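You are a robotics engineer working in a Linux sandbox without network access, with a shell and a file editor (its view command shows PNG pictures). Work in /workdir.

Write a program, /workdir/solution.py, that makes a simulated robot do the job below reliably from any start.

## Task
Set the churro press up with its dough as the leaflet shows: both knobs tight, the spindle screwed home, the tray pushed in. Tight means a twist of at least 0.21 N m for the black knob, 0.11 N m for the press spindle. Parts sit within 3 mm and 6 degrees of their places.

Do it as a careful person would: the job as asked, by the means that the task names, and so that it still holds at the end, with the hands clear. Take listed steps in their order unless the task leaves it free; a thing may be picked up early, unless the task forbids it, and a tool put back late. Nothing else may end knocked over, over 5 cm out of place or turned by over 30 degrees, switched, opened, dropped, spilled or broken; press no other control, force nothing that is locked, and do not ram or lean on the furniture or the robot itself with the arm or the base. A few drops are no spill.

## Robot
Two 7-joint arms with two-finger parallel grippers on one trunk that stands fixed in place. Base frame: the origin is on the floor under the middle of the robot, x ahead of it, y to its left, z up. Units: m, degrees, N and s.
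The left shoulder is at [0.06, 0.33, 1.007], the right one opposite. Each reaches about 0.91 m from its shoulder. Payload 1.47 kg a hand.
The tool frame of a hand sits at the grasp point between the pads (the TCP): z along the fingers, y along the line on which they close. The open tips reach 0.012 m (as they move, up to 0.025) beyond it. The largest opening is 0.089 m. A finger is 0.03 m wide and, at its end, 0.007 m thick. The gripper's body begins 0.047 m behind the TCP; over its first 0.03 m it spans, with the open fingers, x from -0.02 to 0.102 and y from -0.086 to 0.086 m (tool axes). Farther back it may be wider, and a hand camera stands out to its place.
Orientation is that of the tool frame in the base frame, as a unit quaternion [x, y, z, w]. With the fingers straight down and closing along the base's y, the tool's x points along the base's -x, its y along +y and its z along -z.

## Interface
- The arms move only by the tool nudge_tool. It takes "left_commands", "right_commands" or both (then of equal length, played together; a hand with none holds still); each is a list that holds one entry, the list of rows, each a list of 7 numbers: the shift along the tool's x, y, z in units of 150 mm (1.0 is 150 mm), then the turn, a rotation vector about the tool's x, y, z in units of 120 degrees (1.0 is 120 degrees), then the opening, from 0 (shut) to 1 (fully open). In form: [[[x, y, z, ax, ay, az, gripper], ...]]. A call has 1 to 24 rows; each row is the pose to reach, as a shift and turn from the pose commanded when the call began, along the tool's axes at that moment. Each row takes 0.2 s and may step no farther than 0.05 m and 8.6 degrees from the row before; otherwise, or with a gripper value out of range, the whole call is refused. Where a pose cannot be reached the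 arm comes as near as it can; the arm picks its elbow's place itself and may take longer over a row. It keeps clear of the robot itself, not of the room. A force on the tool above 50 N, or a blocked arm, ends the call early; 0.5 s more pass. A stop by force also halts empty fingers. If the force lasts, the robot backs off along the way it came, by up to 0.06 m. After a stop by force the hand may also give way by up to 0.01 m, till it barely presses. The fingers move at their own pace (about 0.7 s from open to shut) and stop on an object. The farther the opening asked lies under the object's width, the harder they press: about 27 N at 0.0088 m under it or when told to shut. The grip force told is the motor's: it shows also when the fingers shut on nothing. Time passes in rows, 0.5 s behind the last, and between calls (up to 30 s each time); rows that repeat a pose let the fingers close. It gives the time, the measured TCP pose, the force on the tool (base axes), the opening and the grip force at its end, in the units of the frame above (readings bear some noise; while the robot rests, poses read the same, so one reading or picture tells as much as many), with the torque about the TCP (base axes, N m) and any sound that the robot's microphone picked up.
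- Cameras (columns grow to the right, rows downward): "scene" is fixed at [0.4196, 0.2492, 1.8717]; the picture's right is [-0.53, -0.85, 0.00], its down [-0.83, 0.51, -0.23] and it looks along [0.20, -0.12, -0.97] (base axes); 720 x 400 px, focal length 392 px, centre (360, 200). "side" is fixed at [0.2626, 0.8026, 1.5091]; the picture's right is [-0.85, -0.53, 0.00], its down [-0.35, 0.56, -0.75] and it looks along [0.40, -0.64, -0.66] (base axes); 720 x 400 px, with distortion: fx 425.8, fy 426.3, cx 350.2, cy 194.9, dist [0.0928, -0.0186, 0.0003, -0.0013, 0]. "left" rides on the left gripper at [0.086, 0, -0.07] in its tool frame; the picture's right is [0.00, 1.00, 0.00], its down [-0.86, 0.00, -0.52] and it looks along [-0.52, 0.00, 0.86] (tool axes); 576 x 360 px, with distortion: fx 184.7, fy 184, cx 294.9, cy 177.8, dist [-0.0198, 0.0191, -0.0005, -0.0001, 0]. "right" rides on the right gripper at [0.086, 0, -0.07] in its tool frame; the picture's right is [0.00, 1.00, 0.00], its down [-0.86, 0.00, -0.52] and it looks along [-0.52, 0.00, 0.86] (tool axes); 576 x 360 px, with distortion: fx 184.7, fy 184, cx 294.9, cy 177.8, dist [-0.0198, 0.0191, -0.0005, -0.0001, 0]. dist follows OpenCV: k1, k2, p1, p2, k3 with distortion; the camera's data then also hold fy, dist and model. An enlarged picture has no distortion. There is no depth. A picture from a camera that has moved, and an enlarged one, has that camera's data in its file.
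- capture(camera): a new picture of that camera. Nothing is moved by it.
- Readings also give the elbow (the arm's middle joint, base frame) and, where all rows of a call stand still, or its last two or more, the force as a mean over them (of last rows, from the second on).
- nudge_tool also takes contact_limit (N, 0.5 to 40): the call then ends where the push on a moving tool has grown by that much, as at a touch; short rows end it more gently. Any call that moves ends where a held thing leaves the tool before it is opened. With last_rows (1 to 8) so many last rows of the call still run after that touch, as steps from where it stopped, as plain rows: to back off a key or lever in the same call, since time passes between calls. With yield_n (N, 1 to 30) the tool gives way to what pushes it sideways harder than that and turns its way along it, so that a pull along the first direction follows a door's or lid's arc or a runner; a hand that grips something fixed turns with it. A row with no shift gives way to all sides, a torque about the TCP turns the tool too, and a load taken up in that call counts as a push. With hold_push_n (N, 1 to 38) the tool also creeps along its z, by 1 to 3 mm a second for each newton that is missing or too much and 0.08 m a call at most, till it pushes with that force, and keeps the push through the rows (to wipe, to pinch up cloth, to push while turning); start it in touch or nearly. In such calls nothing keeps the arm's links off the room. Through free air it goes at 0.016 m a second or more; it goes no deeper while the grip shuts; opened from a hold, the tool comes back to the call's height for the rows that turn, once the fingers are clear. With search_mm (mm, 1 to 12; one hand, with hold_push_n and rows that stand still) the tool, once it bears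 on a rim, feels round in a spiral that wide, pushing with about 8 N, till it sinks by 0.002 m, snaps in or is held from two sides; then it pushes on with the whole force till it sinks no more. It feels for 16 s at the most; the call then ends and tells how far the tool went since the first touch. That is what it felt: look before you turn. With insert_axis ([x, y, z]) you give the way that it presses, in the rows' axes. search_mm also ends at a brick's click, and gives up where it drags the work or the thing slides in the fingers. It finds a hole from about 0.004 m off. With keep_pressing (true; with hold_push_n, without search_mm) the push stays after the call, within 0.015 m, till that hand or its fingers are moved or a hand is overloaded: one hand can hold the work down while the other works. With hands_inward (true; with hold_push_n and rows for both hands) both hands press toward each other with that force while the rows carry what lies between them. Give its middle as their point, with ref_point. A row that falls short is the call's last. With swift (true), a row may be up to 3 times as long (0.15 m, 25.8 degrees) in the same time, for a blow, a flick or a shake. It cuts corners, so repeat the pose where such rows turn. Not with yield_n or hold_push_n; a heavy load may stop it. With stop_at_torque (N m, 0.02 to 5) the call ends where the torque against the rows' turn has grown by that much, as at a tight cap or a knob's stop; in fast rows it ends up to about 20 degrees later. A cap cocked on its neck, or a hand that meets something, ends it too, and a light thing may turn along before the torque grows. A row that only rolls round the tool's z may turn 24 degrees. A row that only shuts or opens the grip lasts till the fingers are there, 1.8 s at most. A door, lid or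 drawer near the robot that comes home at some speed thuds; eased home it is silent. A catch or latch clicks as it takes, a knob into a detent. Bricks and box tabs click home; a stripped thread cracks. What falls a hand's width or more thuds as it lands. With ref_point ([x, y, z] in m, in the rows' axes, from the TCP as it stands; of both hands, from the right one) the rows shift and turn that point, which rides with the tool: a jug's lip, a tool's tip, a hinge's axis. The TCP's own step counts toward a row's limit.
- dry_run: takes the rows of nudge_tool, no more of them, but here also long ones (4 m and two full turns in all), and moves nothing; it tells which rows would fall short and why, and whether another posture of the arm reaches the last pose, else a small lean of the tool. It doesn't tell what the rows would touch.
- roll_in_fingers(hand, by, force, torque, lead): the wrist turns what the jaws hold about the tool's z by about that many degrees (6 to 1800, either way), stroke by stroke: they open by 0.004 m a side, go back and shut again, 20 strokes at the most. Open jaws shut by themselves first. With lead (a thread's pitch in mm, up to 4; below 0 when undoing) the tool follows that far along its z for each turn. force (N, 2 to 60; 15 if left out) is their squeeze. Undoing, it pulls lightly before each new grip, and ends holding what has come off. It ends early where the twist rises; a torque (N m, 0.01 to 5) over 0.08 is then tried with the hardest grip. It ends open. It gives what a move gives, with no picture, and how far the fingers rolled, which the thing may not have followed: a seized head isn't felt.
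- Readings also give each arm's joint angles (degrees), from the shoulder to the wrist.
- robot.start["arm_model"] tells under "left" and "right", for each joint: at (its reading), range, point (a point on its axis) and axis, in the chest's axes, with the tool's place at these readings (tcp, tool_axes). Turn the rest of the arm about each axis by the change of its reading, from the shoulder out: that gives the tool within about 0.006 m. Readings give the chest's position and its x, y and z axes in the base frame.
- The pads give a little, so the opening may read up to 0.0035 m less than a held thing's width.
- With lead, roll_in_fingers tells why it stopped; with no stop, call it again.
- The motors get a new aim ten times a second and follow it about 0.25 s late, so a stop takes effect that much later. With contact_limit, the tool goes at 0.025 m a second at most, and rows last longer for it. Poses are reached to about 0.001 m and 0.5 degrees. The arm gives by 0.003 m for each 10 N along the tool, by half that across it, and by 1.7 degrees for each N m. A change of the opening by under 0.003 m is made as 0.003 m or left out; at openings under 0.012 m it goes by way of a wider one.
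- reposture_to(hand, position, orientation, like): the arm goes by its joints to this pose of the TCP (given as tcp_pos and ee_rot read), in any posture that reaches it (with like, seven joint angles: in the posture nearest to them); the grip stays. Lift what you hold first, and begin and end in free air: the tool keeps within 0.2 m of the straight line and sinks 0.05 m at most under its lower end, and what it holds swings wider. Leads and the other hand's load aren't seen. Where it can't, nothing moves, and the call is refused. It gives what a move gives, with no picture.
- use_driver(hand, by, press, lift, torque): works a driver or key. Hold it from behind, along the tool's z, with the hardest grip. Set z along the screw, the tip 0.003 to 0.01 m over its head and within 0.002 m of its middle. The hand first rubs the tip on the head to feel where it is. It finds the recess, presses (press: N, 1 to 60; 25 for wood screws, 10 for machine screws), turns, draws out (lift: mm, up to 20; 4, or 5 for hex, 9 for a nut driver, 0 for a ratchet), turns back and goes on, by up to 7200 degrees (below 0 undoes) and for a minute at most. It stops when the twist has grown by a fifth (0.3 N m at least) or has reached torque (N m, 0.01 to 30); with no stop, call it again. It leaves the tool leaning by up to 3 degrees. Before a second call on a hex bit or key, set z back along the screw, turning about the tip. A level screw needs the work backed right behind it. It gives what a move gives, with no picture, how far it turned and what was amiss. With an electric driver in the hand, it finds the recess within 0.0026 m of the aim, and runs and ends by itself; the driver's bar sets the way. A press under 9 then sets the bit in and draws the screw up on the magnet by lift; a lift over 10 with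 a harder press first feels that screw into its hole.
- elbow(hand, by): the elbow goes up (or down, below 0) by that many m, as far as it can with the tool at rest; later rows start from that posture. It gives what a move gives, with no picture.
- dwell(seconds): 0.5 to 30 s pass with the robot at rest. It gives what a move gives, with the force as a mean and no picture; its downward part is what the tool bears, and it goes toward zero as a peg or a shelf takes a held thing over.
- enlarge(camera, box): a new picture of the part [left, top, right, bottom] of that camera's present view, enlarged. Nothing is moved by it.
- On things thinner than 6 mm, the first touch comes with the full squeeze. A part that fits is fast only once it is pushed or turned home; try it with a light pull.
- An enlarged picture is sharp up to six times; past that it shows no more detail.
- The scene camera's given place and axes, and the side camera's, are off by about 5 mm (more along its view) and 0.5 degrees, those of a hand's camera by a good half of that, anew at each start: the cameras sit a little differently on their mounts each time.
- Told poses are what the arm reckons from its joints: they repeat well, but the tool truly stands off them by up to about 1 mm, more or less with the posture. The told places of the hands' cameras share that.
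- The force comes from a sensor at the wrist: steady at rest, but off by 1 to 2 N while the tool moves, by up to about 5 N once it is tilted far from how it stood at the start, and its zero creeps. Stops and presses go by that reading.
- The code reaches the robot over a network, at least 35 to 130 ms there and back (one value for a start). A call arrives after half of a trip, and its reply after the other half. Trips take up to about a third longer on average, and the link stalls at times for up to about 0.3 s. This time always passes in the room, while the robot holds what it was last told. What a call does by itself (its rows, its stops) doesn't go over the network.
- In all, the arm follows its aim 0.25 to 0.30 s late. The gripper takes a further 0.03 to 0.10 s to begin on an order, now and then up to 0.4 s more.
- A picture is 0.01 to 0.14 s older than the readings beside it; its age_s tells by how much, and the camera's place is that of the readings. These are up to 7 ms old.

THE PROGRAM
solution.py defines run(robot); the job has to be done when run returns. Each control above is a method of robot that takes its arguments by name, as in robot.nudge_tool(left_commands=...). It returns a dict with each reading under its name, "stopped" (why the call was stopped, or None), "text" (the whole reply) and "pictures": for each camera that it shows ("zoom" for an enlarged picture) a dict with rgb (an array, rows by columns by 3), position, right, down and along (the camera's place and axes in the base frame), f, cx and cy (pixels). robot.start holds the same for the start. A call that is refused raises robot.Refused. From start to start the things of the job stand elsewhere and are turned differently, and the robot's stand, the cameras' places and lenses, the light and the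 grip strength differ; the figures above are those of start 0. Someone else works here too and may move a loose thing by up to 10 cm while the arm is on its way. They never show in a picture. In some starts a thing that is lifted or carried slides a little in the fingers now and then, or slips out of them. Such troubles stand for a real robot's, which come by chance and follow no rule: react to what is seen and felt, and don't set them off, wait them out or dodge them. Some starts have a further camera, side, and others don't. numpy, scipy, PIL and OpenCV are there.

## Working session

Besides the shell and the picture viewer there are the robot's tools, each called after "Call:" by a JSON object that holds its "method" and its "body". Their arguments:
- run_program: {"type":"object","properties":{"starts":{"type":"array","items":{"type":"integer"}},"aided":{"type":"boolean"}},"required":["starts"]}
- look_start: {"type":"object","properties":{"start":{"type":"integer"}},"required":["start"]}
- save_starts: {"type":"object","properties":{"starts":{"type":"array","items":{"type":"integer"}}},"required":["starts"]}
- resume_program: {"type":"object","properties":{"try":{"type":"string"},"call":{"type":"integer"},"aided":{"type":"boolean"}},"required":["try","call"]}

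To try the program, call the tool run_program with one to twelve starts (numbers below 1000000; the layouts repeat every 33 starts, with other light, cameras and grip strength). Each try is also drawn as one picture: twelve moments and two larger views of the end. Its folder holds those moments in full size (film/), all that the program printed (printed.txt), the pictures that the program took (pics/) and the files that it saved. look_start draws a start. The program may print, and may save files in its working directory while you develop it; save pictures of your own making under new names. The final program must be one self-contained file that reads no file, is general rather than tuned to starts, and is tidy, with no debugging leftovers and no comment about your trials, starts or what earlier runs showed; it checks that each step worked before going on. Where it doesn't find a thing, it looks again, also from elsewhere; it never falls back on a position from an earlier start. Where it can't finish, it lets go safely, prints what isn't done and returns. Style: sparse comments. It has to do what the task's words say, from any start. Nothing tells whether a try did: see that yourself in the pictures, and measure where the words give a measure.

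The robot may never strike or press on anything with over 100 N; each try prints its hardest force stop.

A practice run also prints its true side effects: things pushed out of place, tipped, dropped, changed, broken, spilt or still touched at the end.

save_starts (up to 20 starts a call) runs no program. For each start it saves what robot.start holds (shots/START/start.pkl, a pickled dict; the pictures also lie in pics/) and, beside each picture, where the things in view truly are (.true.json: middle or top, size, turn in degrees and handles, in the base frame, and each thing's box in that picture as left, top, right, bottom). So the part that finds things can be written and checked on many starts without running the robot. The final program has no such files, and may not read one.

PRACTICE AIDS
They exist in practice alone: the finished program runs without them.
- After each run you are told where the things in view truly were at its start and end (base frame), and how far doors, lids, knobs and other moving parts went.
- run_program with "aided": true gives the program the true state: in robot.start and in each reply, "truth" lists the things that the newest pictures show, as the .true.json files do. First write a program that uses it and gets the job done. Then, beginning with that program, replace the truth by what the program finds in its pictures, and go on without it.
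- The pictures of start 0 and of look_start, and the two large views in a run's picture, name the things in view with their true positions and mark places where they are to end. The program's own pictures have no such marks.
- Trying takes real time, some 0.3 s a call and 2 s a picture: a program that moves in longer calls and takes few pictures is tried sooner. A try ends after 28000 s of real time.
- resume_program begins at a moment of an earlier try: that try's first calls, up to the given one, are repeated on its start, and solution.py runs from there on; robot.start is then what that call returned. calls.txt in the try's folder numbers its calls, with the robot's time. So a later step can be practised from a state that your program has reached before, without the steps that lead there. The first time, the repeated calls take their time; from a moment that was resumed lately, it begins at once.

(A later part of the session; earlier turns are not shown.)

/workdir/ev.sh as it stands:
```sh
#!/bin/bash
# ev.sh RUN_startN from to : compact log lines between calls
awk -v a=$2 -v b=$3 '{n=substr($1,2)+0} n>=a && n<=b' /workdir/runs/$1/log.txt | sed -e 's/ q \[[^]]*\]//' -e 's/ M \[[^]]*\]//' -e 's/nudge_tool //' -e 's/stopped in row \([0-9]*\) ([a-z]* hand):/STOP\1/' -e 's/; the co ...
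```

```bash
cd /workdir && ./ev.sh 027_start8 252 290 | grep -E " T |FIT|RETRY" | head -24; echo; ./ev.sh 027_start9 272 313 | grep -vE "held level" | head -60 | cut -c1-110
```

```text
[252] T [0.547,-0.203,0.751] -79.0 0 [0.74,0.763]
[252] T [0.701,0.209,0.949] 173.0 0 [0.938,0.961]
[256] FIT f103_knob loose fit match 0.56 [ 544.95 -205.29 739.62] h10.9 t0.0 d [-0.89 -0.64 -0.25]
[259] FIT f104_knob loose fit match 0.46 [ 544.97 -205.5 739.74] h7.5 t0.0 d [ 0.01 -0.21 -0.13]
[259] RETRY the knob is not where it was
[266] FIT f105_knob loose fit match 0.65 [ 545.05 -205.48 739.6 ] h11.1 t0.0 d [-0.47 -0.6 -0.27]
[269] FIT f106_knob loose fit match 0.48 [ 544.64 -205.39 739.76] h7.3 t0.0 d [-0.41 0.09 -0.11]
[269] RETRY the knob is not where it was
[276] FIT f107_knob loose fit match 0.54 [ 544.91 -205.34 739.61] h11.0 t0.0 d [-1.06 -0.36 -0.26]
[279] FIT f108_knob loose fit match 0.44 [ 545. -205.61 739.76] h7.2 t0.0 d [ 0.09 -0.27 -0.11]
[279] RETRY the knob is not where it was
[286] FIT f109_knob loose fit match 0.65 [ 545.07 -205.53 739.55] h11.1 t0.0 d [-0.59 -0.11 -0.32]
[289] FIT f110_knob loose fit match 0.54 [ 544.81 -205.73 739.8 ] h7.4 t0.0 d [-0.26 -0.2 -0.07]
[290] T [0.547,-0.204,0.752] -80.0 0 [0.74,0.763]

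[272] r [ 543.8 -121.1 770.4] F [-0.3 0.6 -0.8] gap 44.0 0.1 cl5 
[272] T [0.55,-0.121,0.751] -77.0 0 [0.74,0.763]
[272] T [0.717,0.186,0.949] -68.0 0 [0.938,0.961]
[273] FIT f105_knob loose fit match 0.96 [ 549.13 -119.94 739.98] h13.1 t0.0 d [-0.1 0.15 0.32]
[274] r [ 543.8 -121.3 770.5] F [-0.2 0.8 -0.7] gap 30.5 28.2 
[274] T [0.549,-0.12,0.752] -76.0 1 [0.74,0.763]
[275] r [ 543.6 -121.2 804.7] F [-0.2 0.8 -1.1] gap 30.5 27.8 
[275] T [0.549,-0.12,0.786] -76.0 1 [0.774,0.798]
[276] FIT f107_knob held refine match 0.70 [ 548.57 -118.77 773.86] h13.7 t0.0 d [-0.36 1.07 0. ]
[277] r [ 543.7 -122.6 1001.4] F [-0.3 0.4 -0.9] gap 30.5 27.9 
[277] T [0.549,-0.121,0.983] -76.0 1 [0.971,0.994]
[278] r [ 751.9 64.9 1000.7] F [-0.2 0.7 -0.5] gap 30.5 28.2 
[278] T [0.756,0.069,0.982] -47.0 1 [0.97,0.994]
[279] FIT f109_knob held refine match 0.85 [755.84 69.46 969.87] h42.7 t0.3 d [ 0.8 -0.11 -0. ]
[280] T [0.756,0.068,0.982] -47.0 1 [0.97,0.994]
[281] r [750.3 64.4 985.2] F [-0.1 0.7 -0.4] gap 30.5 27.5 
[281] T [0.754,0.068,0.966] -47.0 1 [0.955,0.978]
[284] r [750.3 64.7 985.7] F [-0.1 0.7 -0.5] gap 30.5 27.9 
[284] T [0.754,0.068,0.967] -48.0 1 [0.955,0.979]
[285] r [751.1 65.2 981.3] F [-0.2 0.8 -0.5] gap 30.5 28.2 
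[285] T [0.755,0.069,0.962] -48.0 1 [0.95,0.974]
[286] r [751.1 65.4 973.2] F [-0.1 0.6 -0.6] gap 30.5 28.1 cl5 
[286] T [0.755,0.069,0.954] -48.0 1 [0.943,0.966]
[286] MISSING knob -3.7
[287] r [749.3 66.9 974.2] F [-0.3 0.9 -1.1] gap 30.5 27.9 
[287] T [0.754,0.068,0.955] -77.0 1 [0.944,0.967]
[288] r [749.5 67.1 979.3] F [-0.2 0.6 -1.1] gap 30.5 28.2 cl4 
[288] T [0.755,0.068,0.96] -77.0 1 [0.949,0.972]
[289] r [749.6 67.5 997.5] F [-0.2 0.9 -0.9] gap 30.5 27.9 
[289] T [0.755,0.069,0.979] -77.0 1 [0.967,0.99]
[290] T [0.755,0.069,0.978] -77.0 1 [0.967,0.99]
[290] FIT f112_knob held refine match 0.56 [754.64 68.5 958.24] h12.7 t0.3 d [ 0.13 -0.85 0. ]
[291] T [0.755,0.069,0.978] -77.0 1 [0.966,0.99]
[292] r [750.4 65.6 992.5] F [-0.1 0.8 -0.4] gap 30.5 27.7 
[292] T [0.755,0.069,0.974] -48.0 1 [0.962,0.985]
[293] FIT f114_knob held refine match 0.95 [753.67 69.9 953.27] h42.6 t0.2 d [-0.53 0.6 0. ]
[294] T [0.755,0.07,0.974] -48.0 1 [0.962,0.985]
[295] r [750.7 64.9 985.8] F [-0.1 0.8 -0.6] gap 30.5 27.7 
[295] T [0.755,0.069,0.967] -48.0 1 [0.955,0.979]
[296] r [750.9 65. 981.2] F [ 0. 0.8 -0.6] gap 30.5 27.6 
[296] T [0.755,0.069,0.962] -48.0 1 [0.951,0.974]
[297] r [751.1 65.2 973.9] F [-0.1 0.9 -0.5] gap 30.5 27.6 cl5 
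[297] T [0.755,0.069,0.955] -48.0 1 [0.943,0.967]
[297] MISSING knob -3.0
[298] r [749.3 66.5 973.6] F [-0.2 0.5 -0.9] gap 30.5 28.3 
[298] T [0.754,0.068,0.955] -78.0 1 [0.943,0.967]
[299] r [749.5 67. 979.6] F [-0.2 0.9 -1. ] gap 30.5 27.7 cl4 
[299] T [0.755,0.068,0.961] -77.0 1 [0.949,0.972]
[300] r [749.2 67.5 997. ] F [ 0. 0.8 -1. ] gap 30.0 28.2 
[300] T [0.754,0.069,0.978] -77.0 1 [0.966,0.99]
[301] FIT f116_knob held refine match 0.57 [754.31 68.43 957.74] h12.8 t0.3 d [ 0.23 -0.87 0. ]
[302] T [0.754,0.069,0.978] -77.0 1 [0.967,0.99]
[303] r [749.6 65.3 992.6] F [-0.1 0.8 -0.5] gap 30.0 28.4 
[303] T [0.754,0.069,0.974] -48.0 1 [0.962,0.985]
[304] FIT f118_knob held refine match 0.97 [752.92 69.64 953.39] h42.3 t0.3 d [-0.71 0.59 0. ]
[306] r [750.9 65.5 985.8] F [ 0. 0.9 -0.5] gap 30.0 27.8 
[306] T [0.755,0.069,0.967] -47.0 1 [0.955,0.979]
[307] r [750.8 64.6 981.6] F [-0.1 0.8 -0.4] gap 30.0 28.1 
[307] T [0.755,0.068,0.963] -47.0 1 [0.951,0.975]
[308] r [751.1 64.6 986.1] F [ 0. 0.8 -0.5] gap 30.0 28.4 
```

```bash
cd /workdir && ./ev.sh 027_start12 137 158 | cut -c1-110; echo; ./ev.sh 027_start8 141 150 | cut -c1-110; grep -h "SEATED dough" runs/027*/log.txt | cut -c1-100
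```

```text
[137] r [ 607.7 -332.2 836.6] F [ 0.2 -0.1 0.4] gap 56.2 0.1 
[137] T [0.612,-0.333,0.773] -106.0 0 [0.744,0.802]
[138] r [ 607.9 -332.8 813.5] F [0.2 0.1 0.4] gap 56.2 0.1 cl5 
[139] FIT f060_dough loose fit match 1.00 [ 611.94 -331.94 744.23] h-0.0 t0.0 d [0.06 0.38 0.08]
[140] r [ 608. -333.1 814. ] F [ 0.3 -0.4 1.2] gap 35.1 3.3 
[140] T [0.613,-0.334,0.773] -106.0 0 [0.744,0.802]
[141] r [ 607.6 -332.4 848.6] F [ 0.4 -0.1 -0.3] gap 35.1 2.9 
[141] T [0.612,-0.333,0.808] -106.0 0 [0.778,0.837]
[142] T [0.612,-0.333,0.808] -106.0 0 [0.779,0.837]
[142] FIT f061_dough held level match 0.36 [ 611.34 -330.54 779.38] h-0.4 t0.1 d [-0.2 0.57 0.63]
[142] FIT f062_dough held refine match 0.35 [ 611.02 -330.56 778.75] h-0.4 t0.1 d [-0.52 0.55 0. ]
[142] RETRY the dough is not in the fingers as it was
[143] r [ 608.9 -333.1 813.9] F [ 0.2 -0.5 0.5] gap 35.5 3.6 cl3 STOP11 
[143] T [0.614,-0.334,0.773] -106.0 0 [0.744,0.802]
[144] r [ 608.9 -333. 813.9] F [ 0.3 -0.1 0.4] gap 48.0 0.0 
[145] r [ 608.8 -333. 853.9] F [ 0.2 -0.1 0.2] gap 48.0 0.0 
[146] r [ 608.7 -333.2 1020.3] F [0.4 0.1 0.5] gap 48.0 0.0 
[147] reposture_to r [ 512. -331.8 1010.4] F [ 0.2 -0.3 0.3] gap 48.0 0.1 
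[149] r [ 511.9 -331.8 1009.4] F [ 0.2 -0.1 0.4] gap 56.2 0.0 
[150] r [ 609. -333.5 1000.6] F [ 0. -0.1 0.4] gap 56.2 0.1 
[151] r [ 609.6 -333.4 850.3] F [0.3 0. 0.6] gap 56.2 0.1 
[152] FIT f063_dough loose fit match 0.96 [ 613.14 -333.45 744.37] h-0.0 t0.0 d [-0.03 0.25 0.22]
[153] r [ 608.9 -333.7 837.1] F [ 0.3 -0.1 0.3] gap 56.2 0.1 
[154] r [ 609.3 -333.7 812.8] F [ 0.2 -0.2 0.5] gap 56.2 0.1 cl5 
[155] FIT f064_dough loose fit match 0.99 [ 613.18 -333.42 744.26] h-0.0 t0.0 d [0.03 0.04 0.12]
[156] r [ 609.2 -333.7 813.3] F [ 0.7 -0.2 1. ] gap 33.1 22.6 
[157] r [ 608.6 -333.2 830.3] F [0. 0.6 0. ] gap 35.9 0.1 STOP3 the held thing left the tool
[157] RETRY the right hand did not get there (STOP3 the held thing left the tool
[158] r [ 609. -333.3 830.4] F [0.4 0.2 0.5] gap 48.0 0.0 

[141] T [0.706,0.146,0.962] -65.0 0 [0.933,0.991]
[141] FIT f066_dough held level match 0.90 [705.38 145.61 933.6 ] h39.1 t0.3 d [ 0.39 0.01 -0.37]
[141] FIT f067_dough held refine match 0.90 [705.3 145.55 933.97] h39.1 t0.2 d [ 0.3 -0.05 0. ]
[142] FIT f068_stand stand refine match 0.88 [705.27 146.08 739.84] h3.7 t0.0 d [-0.01 -0. -0.03]
[143] r [703.8 145. 996. ] F [ 0.2 -0.2 -0.5] gap 35.2 3.3 
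[143] T [0.705,0.147,0.955] -65.0 0 [0.926,0.984]
[144] r [704. 145.1 992.2] F [ 0.3 -0.1 -0.4] gap 35.2 3.1 
[144] T [0.706,0.147,0.951] -65.0 0 [0.922,0.98]
[145] r [703.8 145.6 951.4] F [-0.1 0.3 0.6] gap 34.0 0.2 cl5 STOP15 the held thing left the tool
[145] T [0.708,0.143,0.857] -59.0 0 [0.828,0.886]
[145] MISSING dough -2.1
[146] r [703.9 145.5 951.4] F [0.1 0.1 0.1] gap 47.6 0.0 
[146] T [0.708,0.144,0.857] -59.0 0 [0.828,0.886]
[147] r [703.9 146. 991.6] F [ 0.1 -0.1 0.2] gap 47.6 0.1 
[148] r [703.9 146. 991.6] F [ 0.2 -0.2 -0.1] gap 50.8 0.0 
[149] FIT f069_stand stand refine match 0.87 [705.14 146.32 740.01] h3.8 t0.0 d [-0.13 0.24 0.14]
[150] FIT f070_dough fitted level match 0.35 [706.42 146.42 830.21] h3.8 t0.1 d [1.28 0.1 2.34]
[150] SEATED dough [ 1.28 0.02 90.34] h-0.0 t0.1 [1.28 0.02 2.34] 0.35
[150] DOUBT dough
[150] CHECKPOINT 3
[150] STEP 4 fit the piston 145.3 207.7
[164] SEATED dough [-0.53 -0.37 88.04] h0.0 t0.1 [-0.53 -0.37  0.04] 0.99
[172] SEATED dough [  1.18   1.5  100.58] h-0.0 t0.1 [ 1.18  1.5  12.58] 0.5
[188] SEATED dough [-0.74  0.77 85.05] h0.0 t0.0 [-0.74  0.77 -2.95] 0.65
[149] SEATED dough [ 1.69 -1.57 99.01] h-0.0 t0.1 [ 1.69 -1.57 11.01] 0.52
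[181] SEATED dough [ 0.71  0.48 87.86] h0.0 t0.1 [ 0.71  0.48 -0.14] 0.95
[159] SEATED dough [ 0.5  -0.75 88.03] h-0.0 t0.0 [ 0.5  -0.75  0.03] 0.98
[156] SEATED dough [  1.91  -0.98 101.79] h0.0 t0.1 [ 1.91 -0.98 13.79] 0.53
[159] SEATED dough [ 0.62  1.76 88.07] h-0.0 t0.0 [0.62 1.76 0.07] 0.98
[148] SEATED dough [-0.52  2.03 87.89] h-0.0 t0.0 [-0.52  2.03 -0.11] 0.96
[150] SEATED dough [ 1.28  0.02 90.34] h-0.0 t0.1 [1.28 0.02 2.34] 0.35
[165] SEATED dough [ 0.71  0.07 87.83] h0.0 t0.0 [ 0.71  0.07 -0.17] 1.0
```

```bash
cd /workdir && wc -l src/*.py && cat src/a_geom.py src/b_shapes.py
```

```text
  121 src/a_geom.py
  158 src/b_shapes.py
  198 src/b_view.py
  161 src/c_arm.py
  465 src/d_job.py
   65 src/z_debug.py
 1168 total
"""Assembles the churro press as its leaflet shows.

Die, seal, barrel, dough, piston, yoke, both knobs, spindle, tray. The hands lean
forward, which gives them the reach and lets their cameras look down on what they hold.
Shapes are written in mm; everything else is in m, degrees, N and N m.
"""
import functools
import itertools
import math
from collections import namedtuple

import cv2
import numpy as np
from scipy.optimize import least_squares
from scipy.spatial.transform import Rotation

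MM = 0.001
UP = np.array([0.0, 0.0, 1.0])
TABLE = 0.74
BENCH = (0.46, 0.96, -0.56, 0.74)
FULL_GAP = 0.089


class Failed(Exception):
    """A step cannot be done."""


class Retry(Exception):
    """A step went wrong in a way that another attempt can mend."""


# ---------------------------------------------------------------- geometry

def turned(vector):
    return Rotation.from_rotvec(vector, degrees=True).as_matrix()


def turn_of(matrix):
    return Rotation.from_matrix(matrix).as_rotvec(degrees=True)


def about_z(angle):
    return turned(UP * angle)


def ahead(heading):
    return np.array([math.cos(math.radians(heading)), math.sin(math.radians(heading)), 0.0])


def wrapped(angle, period=360.0):
    return (angle + period / 2) % period - period / 2


def leaning(heading, lean):
    """Tool axes: fingers tipped from the vertical toward the heading, camera on top."""
    return about_z(heading) @ turned([0, -lean, 0]) @ np.diag([1.0, -1.0, -1.0])


def apart(a, b):
    return math.hypot(a[0] - b[0], a[1] - b[1])


class Pose(namedtuple("Pose", "p R")):
    """A place and its axes; a part's x points away from the robot, its z up."""

    def __matmul__(self, other):
        return Pose(self.p + self.R @ other.p, self.R @ other.R)

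    def inverse(self):
        return Pose(-self.R.T @ self.p, self.R.T)

    def world(self, points):
        return self.p + points @ self.R.T

    def local(self, points):
        return (points - self.p) @ self.R

    def at(self, x=0.0, y=0.0, z=0.0):
        return Pose(self.p + self.R @ [x, y, z], self.R)

    def moved(self, shift):
        return Pose(self.p + shift, self.R)

    def raised(self, height):
        return self.moved(UP * height)

    def swung(self, vector, pivot):
        R = turned(vector)
        return Pose(pivot + R @ (self.p - pivot), R @ self.R)

    def toward(self, other, share):
        return Pose(self.p + share * (other.p - self.p), turned(share * turn_of(other.R @ self.R.T)) @ self.R)

    @property
    def heading(self):
        return math.degrees(math.atan2(-self.R[0, 1], self.R[1, 1]))

    @property
    def tilt(self):
        return math.degrees(math.acos(min(1.0, self.R[2, 2])))


ORIGIN = Pose(np.zeros(3), np.eye(3))
LENS = Pose(np.array([0.086, 0.0, -0.07]), np.array([[0.0, -0.857, -0.515], [1.0, 0.0, 0.0], [0.0, -0.515, 0.857]]))


def upright(place, heading=0.0):
    return Pose(np.array(place, float), about_z(heading))


def tip_reach(gap):
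    """How far the finger tips stand beyond the TCP; they swing on links."""
    return math.sqrt(0.055 ** 2 - (gap / 2 - 0.009) ** 2) - 0.030


def grip_pose(corner, heading, lean, gap):
    """The tool pose that puts the pads' lowest corners on either side of this point."""
    R = leaning(heading, lean)
    return Pose(corner - R @ [-0.015, 0.0, tip_reach(gap)], R)


# ---------------------------------------------------------------- shapes

ALWAYS, FAR, NEAR = 0, 1, -1


class Solid(namedtuple("Solid", "low high long wide round x y wall", defaults=(0, 0, 1e3))):
    """An upright box with rounded corners, by its half sizes; hollow if it has a wall."""

    def distance(self, x, y):
        u, v = abs(x - self.x) - self.long + self.round, abs(y - self.y) - self.wide + self.round
        return np.hypot(np.maximum(u, 0), np.maximum(v, 0)) + np.minimum(np.maximum(u, v), 0) - self.round

    def hides(self, points, eye):
        way = eye - points
        with np.errstate(divide="ignore", invalid="ignore"):
            first, last = np.sort(np.clip((np.array([[self.low + 0.3], [self.high - 0.3]]) - points[:, 2])
                                          / way[:, 2], 0, 1), axis=0)
            nearest = (([self.x, self.y] - points[:, :2]) * way[:, :2]).sum(1) / (way[:, :2] ** 2).sum(1)
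        shares = np.vstack([np.linspace(first, last, 9), np.clip(nearest, first, last)])
        distance = self.distance(points[:, 0] + shares * way[:, 0], points[:, 1] + shares * way[:, 1])
        return (last > first) & (distance.min(0) < -0.3) & (distance.max(0) > 0.3 - self.wall)


def cylinder(low, high, radius, x=0, y=0, bore=-1e3):
    return Solid(low, high, radius, radius, radius, x, y, radius - bore)


def edge(points, tangents, rule):
    return np.c_[points, tangents / np.linalg.norm(tangents, axis=1)[:, None], np.full(len(points), rule)]


def ring(z, radius, rule=ALWAYS, x=0, y=0, lobes=0, swell=0.0, arc=(0, 360), count=48):
    a = np.radians(np.linspace(*arc, count, endpoint=False) + (arc[1] - arc[0]) / count / 2)
    r, rise = radius + swell * np.cos(lobes * a), -swell * lobes * np.sin(lobes * a)
    c, s = np.cos(a), np.sin(a)
    return edge(np.c_[x + r * c, y + r * s, z + 0 * a], np.c_[rise * c - r * s, rise * s + r * c, 0 * a], rule)


def line(start, end, rule=ALWAYS, count=16):
    start, way = np.array(start, float), np.subtract(end, start)
    return edge(start + np.outer((np.arange(count) + 0.5) / count, way), np.tile(way, (count, 1)), rule)


def frame(z, long, wide, corner, rule=ALWAYS, x=0, count=20):
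    a, b = long - corner, wide - corner
    ends = [(x - a, -wide, x + a, -wide), (x + long, -b, x + long, b),
            (x + a, wide, x - a, wide), (x - long, b, x - long, -b)]
    return np.vstack([line((x0, y0, z), (x1, y1, z), rule, count) for x0, y0, x1, y1 in ends])


class Shape:
    """A part as the camera sees it; its face is the patch of its colour as seen from above."""

    def __init__(self, name, colour, solids, edges, face=None, period=0, columns=()):
        self.name, self.colour, self.period, self.columns = name, colour, period, columns
        self.solids, self.face, self.edges = solids, face or solids[:1], np.vstack(edges)
        self.height = max(s.high for s in solids) * MM
        self.size = 2 * max(max(abs(s.x) + s.long, abs(s.y) + s.wide) for s in solids) * MM
        self.width = min(self.size, 0.13)
        self.turn_step = 1.5 if self.size > 0.1 else period / 8 + 0.1

    def outline(self, eye):
        """The edges that show from this place in the part's own frame."""
        walls = np.cross(self.edges[:, 3:6], UP)
        found = [self.edges[self.edges[:, 6] * ((eye - self.edges[:, :3]) * walls).sum(1) <= 0]]
        for c in self.columns:
            dx, dy = eye[0] - c.x, eye[1] - c.y
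            if math.hypot(dx, dy) > 1.2 * c.round:
                for sign in (-1, 1):
                    a = math.atan2(dy, dx) + sign * math.acos(c.round / math.hypot(dx, dy))
                    x, y = c.x + c.round * math.cos(a), c.y + c.round * math.sin(a)
                    found.append(line((x, y, c.low), (x, y, c.high), count=12))
        found = np.vstack(found)
        return found[~self.hides(found[:, :3], eye)]

    def hides(self, points, eye):
        return np.any([s.hides(points, eye) for s in self.solids], axis=0)


SHELF, SHOULDER, STUD_TOP, POST = 70, 181, 200, 62
POSTS = [cylinder(SHELF, SHOULDER, 7, y=y) for y in (POST, -POST)]
STAND = Shape(
    "stand", "green",
    [Solid(0, 11.4, 84.6, 89.6, 4, x=-25), Solid(58, SHELF - 0.3, 34, 80, 8), *POSTS,
     *(cylinder(SHOULDER, STUD_TOP - 1, 4, y=y) for y in (POST, -POST))],
    [frame(11.4, 84.6, 89.6, 6, FAR, x=-25), frame(SHELF - 0.3, 34, 80, 10), ring(SHELF, 13, count=32),
     *(ring(STUD_TOP, 3, y=y, count=12) for y in (POST, -POST)),
     *(ring(STUD_TOP - 1, 4, FAR, y=y, count=16) for y in (POST, -POST))],
    period=360, columns=POSTS)
BLOCK = Shape("parts block", "orange", [Solid(0, 30, 35, 95, 0)], [frame(30, 35, 95, 2)], period=180)
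DIE = Shape(
    "die", "brass", [cylinder(16, 21, 28), cylinder(21, 34, 21.5), cylinder(0, 16, 12)],
    [ring(20.8, 28), ring(16, 28, NEAR), ring(34, 21.5)])
SEAL = Shape(
    "seal", "red", [cylinder(0, 5, 27.5, bore=22.5)],
    [ring(5, 27.5, FAR), ring(0, 27.5, NEAR), ring(5, 22.5, NEAR), ring(0, 22.5, FAR)])
BARREL = Shape(
    "barrel", "black", [cylinder(0, 100, 25.5, bore=22)],
    [ring(100, 25.5), ring(100, 23), ring(0, 25.5, NEAR), ring(1, 22)],
    face=[cylinder(0, 100, 22.5)], columns=[cylinder(10, 95, 25.5)])
DISH = Shape("dish", "blue", [Solid(0, 7, 40, 40, 16)], [frame(7, 40, 40, 16, FAR)], period=90)
DOUGH = Shape(
    "dough", "cream", [cylinder(0, 55, 20), cylinder(55, 58, 17)],
    [ring(55, 20), ring(58, 17), ring(0, 20, NEAR)], columns=[cylinder(3, 52, 20)])
SQUEEZED_DOUGH = Shape(
    "dough", "cream", DOUGH.solids, [ring(55, 18.9, lobes=2, swell=1.2), ring(58, 16.1, lobes=2, swell=1.0)])
PISTON = Shape(
    "piston", "white", [cylinder(0, 12, 21.2), cylinder(12, 29, 8)],
    [ring(12, 21.2, FAR), ring(0, 21.2, NEAR), ring(30, 7, count=24)])
YOKE = Shape(
    "yoke", "green", [Solid(0, 10, 13, 75, 13), cylinder(0, 10, 28.7), cylinder(10, 26, 14)],
    [ring(26, 14, count=32), ring(26, 7.5, count=16),
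     *(ring(10, 4.7, y=y, count=20) for y in (POST, -POST)),
     *(e for z, rule in ((10, FAR), (0, NEAR)) for s in (1, -1) for e in (
         ring(z, 28.7, rule, arc=(35 + 90 * s, 145 + 90 * s), count=16),
         ring(z, 13, rule, y=POST * s, arc=(90 - 90 * s, 270 - 90 * s), count=16),
         line((13, 45 * s - 15, z), (13, 45 * s + 15, z), rule, 8),
         line((-13, 45 * s + 15, z), (-13, 45 * s - 15, z), rule, 8)))],
    face=[Solid(0, 10, 13, 75, 13), cylinder(0, 10, 28.7)], period=180)
KNOB = Shape(
    "knob", "black", [cylinder(9, 22, 14.2), cylinder(0, 9, 9)],
    [ring(21.5, 14.6, FAR, lobes=6, swell=1.1, count=72), ring(11, 14.6, NEAR, lobes=6, swell=1.1, count=72)],
    period=60)
SPINDLE = Shape(
    "spindle", "black", [cylinder(87, 103, 22.5), cylinder(0, 87, 6)],
    [ring(102, 23, FAR, lobes=8, swell=-0.9, count=96), ring(89, 23, NEAR, lobes=8, swell=-0.9, count=96)],
    period=45, columns=[cylinder(28, 80, 6)])
TRAY = Shape(
    "tray", "white", [Solid(0, 19.5, 75, 41, 8)], [frame(19.5, 75.2, 41.2, 8), frame(19.5, 72.3, 38.3, 7)], period=180)


def hand_balls(gap):
    """Balls (x, y, z, radius in the tool's frame) that cover the hand, its camera and the wrist."""
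    half, tip = gap / 2 / MM, tip_reach(gap) / MM
    side = [(x, half + y, tip + z, r) for x in (-10, 0, 10) for y, z, r in ((3.5, -5, 5), (5, -15, 6), (7, -28, 8))]
    side += [(0, half + 9, tip - 45, 14), (0, half + 23, tip - 60, 16), (0, half + 25, -55, 17), (0, 28, -72, 27)]
    middle = [(0, 0, z, 42) for z in (-105, -135, -165, -195, -225)]
    middle += [(-30, 0, -247, 52), (-80, 0, -247, 58), (86, 0, -74, 22), (52, 0, -85, 16)]
    return np.array(side + [(x, -y, z, r) for x, y, z, r in side] + middle) * MM


def clearance(tool, gap, things):
    """The least room between the hand and these things, here and anywhere straight above."""
    balls, room = hand_balls(gap), 1.0
    centres = tool.world(balls[:, :3])
    for shape, pose in things:
        x, y, z = pose.local(centres).T / MM
        for solid in shape.solids:
            distance = np.hypot(np.maximum(solid.distance(x, y), 0), np.maximum(z - solid.high, 0))
            room = min(room, (distance * MM - balls[:, 3]).min())
    return room


def fingers(gap):
    """The gripper as its camera sees it, in the tool's frame."""
    half, tip = gap / 2 / MM, tip_reach(gap) / MM
    parts = [(tip - 40, tip + 1, 16.5, 5, half + 4), (tip - 62, tip - 12, 14, 6, half + 8), (-90, tip - 50, 14, 22, half + 16)]
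    return [Solid(-120, -47, 25, 55, 0)] + [Solid(*size, 0, y=side * y) for side in (1, -1) for *size, y in parts]
```

```bash
cd /workdir && cat src/b_view.py src/c_arm.py
```

```text
# ---------------------------------------------------------------- seeing

Fit = namedtuple("Fit", "pose match")
STANDING = (20, 20, 1, 0, 0, 20)
FREE = (20, 20, 20, 3, 3, 20)


class View:
    """A picture; of a hand's camera also the tool's pose and opening, and the error of its mount."""

    def __init__(self, picture, mount=ORIGIN, tool=None, gap=None):
        self.picture, self.tool, self.gap = picture, tool, gap
        self.eye = Pose(np.array(picture["position"], float),
                        np.array([picture["right"], picture["down"], picture["along"]], float).T) @ mount
        self.f, self.centre = picture["f"], np.array([picture["cx"], picture["cy"]]) - 0.5
        self.tone = cv2.GaussianBlur(np.sqrt(picture["rgb"].astype(np.float32) + 4), (0, 0), 0.9)
        self.grain = float(np.median(np.linalg.norm(self.tone[:, 1:] - self.tone[:, :-1], axis=2)))

    def project(self, points):
        local = (points - self.eye.p) @ self.eye.R
        return local[..., :2] / np.maximum(local[..., 2:], 0.01) * self.f + self.centre

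    def scale(self, points):
        """Pixels to the mm."""
        return float(np.median(self.f * MM / np.maximum((points - self.eye.p) @ self.eye.R[:, 2], 0.01)))

    @staticmethod
    def sample(image, pixels):
        flat = pixels.reshape(len(pixels), -1, 2).astype(np.float32)
        values = cv2.remap(image, flat, None, cv2.INTER_LINEAR, borderMode=cv2.BORDER_CONSTANT)
        return values.reshape(pixels.shape[:-1] + image.shape[2:])

    def holds(self, pixels, margin=3.0):
        return np.all((pixels > margin) & (pixels < np.array(self.tone.shape[1::-1]) - 1 - margin), axis=-1)

    def outline(self, shape, pose, others=()):
        """Points of the part's edges that are in plain sight (part's frame), and their normals in the picture."""
        edges = shape.outline(pose.local(self.eye.p) / MM)
        points = pose.world(edges[:, :3] * MM)
        pixels = self.project(points)
        seen = self.holds(pixels)
        screens = [(other.solids, place) for other, place in others]
        for solids, place in screens + ([(fingers(self.gap), self.tool)] if self.tool else []):
            for solid in solids:
                seen &= ~solid.hides(place.local(points) / MM, place.local(self.eye.p) / MM)
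        along = self.project(points + edges[:, 3:6] @ pose.R.T * 0.1 * MM) - pixels
        normals = along[:, ::-1] * [1, -1] / (np.linalg.norm(along, axis=1)[:, None] + 1e-9)
        return edges[seen, :3] * MM, normals[seen]

    def edges_near(self, pixels, normals, reach):
        """For each pixel the offset of the clearest edge along its normal, and whether there is one."""
        steps = np.arange(-math.ceil(reach) - 1, math.ceil(reach) + 1.1, 0.5)
        track = pixels[:, None] + normals[:, None] * steps[:, None]
        sideways = (normals[:, ::-1] * [1, -1])[:, None]
        profile = sum(self.sample(self.tone, track + sideways * k) for k in (-1.5, 0, 1.5)) / 3
        slope, steps = np.linalg.norm(profile[:, 2:] - profile[:, :-2], axis=2), steps[2:-2]
        before, here, after = slope[:, :-2], slope[:, 1:-1], slope[:, 2:]
        peaks = (here >= before) & (here >= after) & (here > 2.5 * self.grain + 0.02)
        pick = np.arange(len(pixels)), np.argmax(peaks * np.sqrt(here) * np.exp(-0.5 * (steps / reach) ** 2), axis=1)
        bend = np.minimum(before[pick] - 2 * here[pick] + after[pick], -1e-9)
        offsets = steps[pick[1]] + np.clip(0.25 * (before[pick] - after[pick]) / bend, -0.25, 0.25)
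        return offsets, peaks[pick] & self.holds(pixels, reach + 2)

    def sweep(self, shape, pose, reach, turn=0.0, rise=0.0, others=()):
        """Tries level shifts, turns and heights round the pose; gives the one whose edges match best."""
        step = reach / 12
        blur = max(0.6, 0.5 * step / MM * self.scale(pose.at(z=shape.height).p))
        tone = cv2.GaussianBlur(self.tone, (0, 0), blur)
        gx, gy = (cv2.Sobel(tone, cv2.CV_32F, *d, scale=math.hypot(blur, 1) / 8) for d in ((1, 0), (0, 1)))
        xx, yy, xy = (gx * gx).sum(2), (gy * gy).sum(2), (gx * gy).sum(2)
        weight = 1 / (xx + yy + (3 * self.grain + 0.06) ** 2)
        field = np.dstack([(xx - yy) * weight, 2 * xy * weight])
        grid = np.mgrid[-12:13, -12:13, 0:1].reshape(3, -1).T * step
        turn = min(turn, shape.period / 2)
        angles = np.linspace(-turn, turn, 1 + 2 * math.ceil(turn / shape.turn_step))
        heights = np.linspace(-rise, rise, 1 + 2 * math.ceil(rise / 0.003))
        best = -1.0, pose
        for angle, height in itertools.product(angles, heights):
            trial = pose.swung(UP * angle, pose.p).moved(UP * height)
            points, n = self.outline(shape, trial, others)
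            if len(points) >= 12:
                match = self.sample(field, self.project(trial.world(points) + grid[:, None]))
                match = match[..., 0] * (n[:, 0] ** 2 - n[:, 1] ** 2) + match[..., 1] * 2 * n[:, 0] * n[:, 1]
                scores = (np.maximum(match, 0) ** 2).mean(1)
                if scores.max() > best[0]:
                    best = scores.max(), trial.moved(grid[scores.argmax()])
        return best[1]

    def refine(self, shape, pose, doubt=STANDING, others=(), reaches=(2, 1.4, 1, 0.7, 0.5)):
        """Fits the pose to the edges near it. A doubt is in mm along and degrees about the part's axes."""
        doubt = np.array(doubt, float) * [1, 1, 1, 1, 1, shape.period > 0]
        free, values, match = np.flatnonzero(doubt), np.zeros(6), 0.0
        top = Pose(UP * shape.height, np.eye(3))

        def posed(v):
            return pose @ top @ Pose(v[:3] * MM, turned(v[3:])) @ top.inverse()

        for reach in reaches:
            points, normals = self.outline(shape, posed(values), others)
            if len(points) < 12:
                return Fit(pose, 0.0)
            pixels, scale = self.project(posed(values).world(points)), self.scale(posed(values).world(points))
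            offsets, clear = self.edges_near(pixels, normals, max(1.5, reach * scale))
            noise = max(0.6, 0.2 * scale)
            J = np.column_stack([((self.project(posed(values + 0.01 * np.eye(6)[i]).world(points)) - pixels)
                                  * normals).sum(1) for i in free]) / 0.01 / noise
            change, prior = np.zeros(len(free)), 10 / doubt[free] ** 2
            for softness in max(1.0, 2 * reach) ** np.linspace(1, 0, 8):
                weight = clear / (1 + ((J @ change - offsets / noise) / softness) ** 2) ** 2
                change = np.linalg.solve(J.T * weight @ J + np.diag(prior),
                                         J.T * weight @ offsets / noise - prior * values[free])
            values[free] += change
            match = np.sum(clear & (abs(J @ change - offsets / noise) < 1.5)) / max(len(points), 30)
        return Fit(posed(values), float(match))

    def fit(self, shape, pose, reach=0.008, turn=0.0, rise=0.0, doubt=STANDING, others=()):
        return self.refine(shape, self.sweep(shape, pose, reach, turn, rise, others), doubt, others)

    def level(self, shape, pose, heights, doubt, others=()):
        """Fits a part that may be higher or lower than thought; the least change is preferred."""
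        fits = [self.refine(shape, pose.raised(height), doubt, others) for height in heights]
        return max(fits, key=lambda fit: fit.match - 10 * np.linalg.norm(fit.pose.p - pose.p))

    def colours(self):
        """How well each pixel agrees with each paint, judged against the table's colour."""
        r, g, b = np.log(cv2.GaussianBlur(self.picture["rgb"].astype(np.float32), (0, 0), 0.7) + 6).transpose(2, 0, 1)
        bare = (abs(r - g - 0.2) < 0.13) & (abs(b - g + 0.36) < 0.13)
        bare = bare if bare.mean() > 0.02 else g > 0
        warm, blue, light = (c - np.median(c[bare]) for c in (r - g, b - g, g))

        def ramp(value, low, high):
            return np.clip((value - low) / (high - low), 0, 1)

        return {
            "green": ramp(warm, -0.25, -0.4) * ramp(blue, 0.5, 0.3),
            "red": ramp(warm, 0.25, 0.45) * ramp(blue, -0.5, -0.3),
            "brass": ramp(blue, -0.45, -0.7),
            "orange": ramp(warm, 0.08, 0.14) * ramp(blue, -0.1, -0.2),
            "blue": ramp(blue, 0.5, 0.8),
            "white": ramp(blue, 0.08, 0.16) * ramp(light, 0.0, 0.25),
            "black": ramp(light, -0.55, -0.85) * ramp(abs(warm), 0.4, 0.25) * ramp(blue, 0.7, 0.5),
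            "cream": ramp(blue, -0.05, -0.12) * ramp(light, -0.45, -0.2) * ramp(warm, 0.13, 0.08),
        }

    def unhidden(self):
        """1 where the hand's own fingers are not in the picture."""
        mask = np.ones(self.tone.shape[:2], np.float32)
        for s in fingers(self.gap) if self.tool else ():
            corners = itertools.product((-s.long, s.long), (s.y - s.wide, s.y + s.wide), (max(s.low, -65), s.high))
            pixels = self.project(self.tool.world(np.array(list(corners)) * MM))
            cv2.fillConvexPoly(mask, cv2.convexHull(np.round(pixels).astype(np.int32)), 0)
        return mask

    def patches(self, shape, floor, count=3):
        """The likeliest places of a part that stands on this level, by its patch of colour: (score, pose)."""
        cell, top = 2.0, max(s.high for s in shape.face) * MM
        x, y = np.mgrid[BENCH[0]:BENCH[1]:cell * MM, BENCH[2]:BENCH[3]:cell * MM]
        cover = self.sample(self.colours[shape.colour] * self.unhidden,
                            self.project(np.dstack([x, y, floor + top + 0 * x])))
        half = round(shape.size / MM * 0.75 / cell) + 8
        u, v = np.mgrid[-half:half + 1, -half:half + 1] * cell
        limit = 0 if shape.size < 0.1 else min(50, shape.period / 2) if shape is STAND else 90
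        headings, scores = np.arange(-limit, limit + 1, 6.0), []
        for heading in headings:
            c, s, _ = ahead(heading)
            distances = [(f.distance(c * u + s * v, c * v - s * u), f.wall) for f in shape.face]
            outside = np.min([np.maximum(d, -d - wall) for d, wall in distances], axis=0)
            inner, rim = outside < 0, (outside > 4) & (outside < 12)
            scores.append(cv2.filter2D(cover, -1, inner / inner.sum() - rim / rim.sum(), borderType=cv2.BORDER_CONSTANT))
        best, found = np.max(scores, axis=0), []
        for _ in range(count):
            i = np.unravel_index(best.argmax(), best.shape)
            if best[i] > 0.25:
                found.append((float(best[i]), upright([x[i], y[i], floor], headings[np.argmax([s[i] for s in scores])])))
            best[np.hypot(x - x[i], y - y[i]) < 0.7 * shape.size] = 0
        return found


def solve_mount(views, fits):
    """How the camera truly sits, and where the stand is, from its fits in several views."""
    marks = np.array([[0, 0, SHELF], [0, POST, STUD_TOP], [0, -POST, STUD_TOP], [-100, 0, 12]]) * MM
    sights = [(view.eye, view.eye.local(fit.pose.world(marks))) for view, fit in zip(views, fits)]
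    first = Pose(np.r_[fits[0].pose.p[:2], TABLE], about_z(fits[0].pose.heading))

    def unpack(v):
        return Pose(v[:3] * MM, turned(v[3:6])), first @ Pose(v[6:9] * MM, about_z(v[9]))

    def misses(v):
        mount, stand = unpack(v)
        errors = [((eye @ mount).world(seen) - stand.world(marks)).ravel() / MM for eye, seen in sights]
        return np.r_[np.concatenate(errors), v[:6] / [4, 4, 6, 0.5, 0.5, 0.5], v[8] / 1.0]

    result = least_squares(misses, np.zeros(10), loss="soft_l1", f_scale=0.5)
    return (*unpack(result.x), float(np.sqrt(np.mean(result.fun[:-7] ** 2))))


# ---------------------------------------------------------------- arms

class Chain:
    """The kinematics of one arm."""
    EASY = np.radians([0, 30, 0, 100, 0, 30, 0])

    def __init__(self, start, side):
        model = start["arm_model"][side]
        chest, axes = np.array(start["chest position"]), np.array(start["chest axes"])
        self.zero = np.radians(model["at"])
        self.low, self.high = np.radians(np.array(model["range"]) + [8, -8]).T
        self.points = np.array(model["point"]) @ axes + chest
        self.axes = np.array(model["axis"]) @ axes
        self.tool = Pose(np.array(model["tcp"]) @ axes + chest, (np.array(model["tool_axes"]) @ axes).T)
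        self.shoulder = self.points[1]
        self.wrist = self.tool.R.T @ (self.points[5] - self.tool.p)
        self.span = np.linalg.norm(self.points[3] - self.points[1]) + np.linalg.norm(self.points[5] - self.points[3])

    def slack(self, pose):
        """How far the arm is from full stretch at this pose."""
        x, y, z = pose.R.T @ (self.shoulder - pose.p)
        return self.span - math.hypot(z - self.wrist[2], math.hypot(x, y) - math.hypot(*self.wrist[:2]))

    def forward(self, joints):
        link, points, axes = ORIGIN, [], []
        for point, axis, angle in zip(self.points, self.axes, np.degrees(joints - self.zero)):
            points.append(link.world(point))
            axes.append(link.R @ axis)
            link = link.swung(axes[-1] * angle, points[-1])
        return link @ self.tool, np.array(points), np.array(axes)

    def posture(self, goal):
        """Joint angles near the easy posture that reach the goal."""
        joints = self.EASY.copy()
        for i in range(45):
            pose, points, axes = self.forward(joints)
            error = np.r_[goal.p - pose.p, 0.3 * np.radians(turn_of(goal.R @ pose.R.T))]
            J = np.vstack([np.cross(axes, pose.p - points).T, 0.3 * axes.T])
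            inverse = J.T @ np.linalg.inv(J @ J.T + 1e-4 * np.eye(6))
            step = inverse @ error + (np.eye(7) - inverse @ J) @ (self.EASY - joints) * (0.2 if i < 35 else 0)
            joints = np.clip(joints + step * min(1.0, 0.3 / (abs(step).max() + 1e-9)), self.low, self.high)
        return np.degrees(joints)


class Hand:
    """One arm with its gripper and camera."""

    def __init__(self, robot, side):
        self.robot, self.side = robot, side
        self.state = robot.start
        self.chain = Chain(robot.start, side)
        self.lens = robot.start["pictures"][side]
        self.mount, self.stand, self.load = ORIGIN, None, None
        self.opening = self.gap

    def reading(self, name):
        return np.array(self.state[f"{self.side}_{name}"], float)

    @property
    def pose(self):
        return Pose(self.reading("tcp_pos"), Rotation.from_quat(self.reading("ee_rot")).as_matrix())

    @property
    def heading(self):
        return wrapped(self.pose.heading + 180)

    @property
    def gap(self):
        return float(self.reading("finger_gap"))

    @property
    def squeeze(self):
        return float(self.reading("grip_force"))

    def facing(self, place):
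        """The heading from the shoulder to a place."""
        return math.degrees(math.atan2(*(place - self.chain.shoulder)[1::-1]))

    def play(self, rows, **options):
        """Runs rows of (pose, opening); tells why they were cut short, if they were."""
        back = self.pose.inverse()
        commands = []
        for pose, opening in rows:
            step = back @ pose
            commands.append([float(v) for v in (*step.p / 0.15, *turn_of(step.R) / 120, min(1.0, opening / FULL_GAP))])
        self.state = self.robot.nudge_tool(**{f"{self.side}_commands": [commands]}, **options)
        return self.state["stopped"]

    def move(self, goal, step=0.035, **options):
        """A straight move in even rows; tells why it was cut short, if it was."""
        for _ in range(8):
            start = self.pose
            count = max(1, math.ceil(np.linalg.norm(goal.p - start.p) / step),
                        math.ceil(np.linalg.norm(turn_of(goal.R @ start.R.T)) / 7))
            rows = [(start.toward(goal, min(1.0, (i + 1) / count)), self.opening) for i in range(count + 1)]
            stopped = self.play(rows[:24], **options)
            if stopped or count <= 24:
                break
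        return stopped

    def swing(self, axis, turn, shift, opening, step=7.8, **options):
        """Sets the fingers, then turns about an upright axis and shifts on the way."""
        start, self.opening = self.pose, opening
        shares = np.linspace(0, 1, 1 + max(1, math.ceil(abs(turn) / step)))
        return self.play([(start.swung(UP * turn * s, axis).moved(shift * s), opening) for s in shares], **options)

    def go(self, goal, step=0.035):
        """A move through free air."""
        for _ in range(3):
            stopped = self.move(goal, step)
            off = np.linalg.norm(goal.p - self.pose.p) + MM * np.linalg.norm(turn_of(goal.R @ self.pose.R.T))
            if stopped or off < 3 * MM:
                break
        if stopped or off > 0.008:
            raise Retry(f"the {self.side} hand did not get there ({stopped})")

    def settle(self, point, place):
        """Brings a point of the tool's frame down to a place. Joints stick in tiny moves, so it corrects from above."""
        for attempt in range(3):
            if attempt:
                self.move(self.pose.raised(0.004))
            self.go(self.pose.moved(place - self.pose.world(point)), step=0.01)
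            if apart(self.pose.world(point), place) < 0.45 * MM:
                break

    def travel(self, goal):
        """A long move of the empty hand, high over the table, into an easy posture."""
        try:
            self.state = self.robot.reposture_to(
                hand=self.side, position=goal.p.tolist(), orientation=Rotation.from_matrix(goal.R).as_quat().tolist(),
                like=self.chain.posture(goal).tolist())
        except self.robot.Refused:
            self.go(goal)

    def set_gap(self, opening):
        self.opening = opening
        self.play([(self.pose, opening)] * 2)

    def twist(self, axis, count):
        """The torque about an upright axis, as a mean of some readings."""
        total = 0.0
        for i in range(count):
            if i:
                self.state = self.robot.dwell(seconds=0.5)
            total += (self.reading("moment") + np.cross(self.pose.p - axis, self.reading("contact_force")))[2]
        return total / count

    def look(self, point=None, size=None):
        """A picture that spans this size round the point, or the camera's whole field."""
        height, width = self.lens["rgb"].shape[:2]
        box = [0, 0, width, height]
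        if point is not None:
            x, y, z = (self.pose @ LENS @ self.mount).local(point)
            half = np.clip(self.lens["f"] * size / 2 / z, height / 12, height / 2) * np.array([width / height, 1])
            middle = np.array([x, y]) * self.lens["f"] / z + [self.lens["cx"], self.lens["cy"]]
            middle = np.clip(middle, half, [width, height] - half)
            box = [int(round(v)) for v in (*(middle - half), *(middle + half))]
        picture = self.robot.enlarge(camera=self.side, box=box)["pictures"]["zoom"]
        return View(picture, self.mount, self.pose, self.gap)
```

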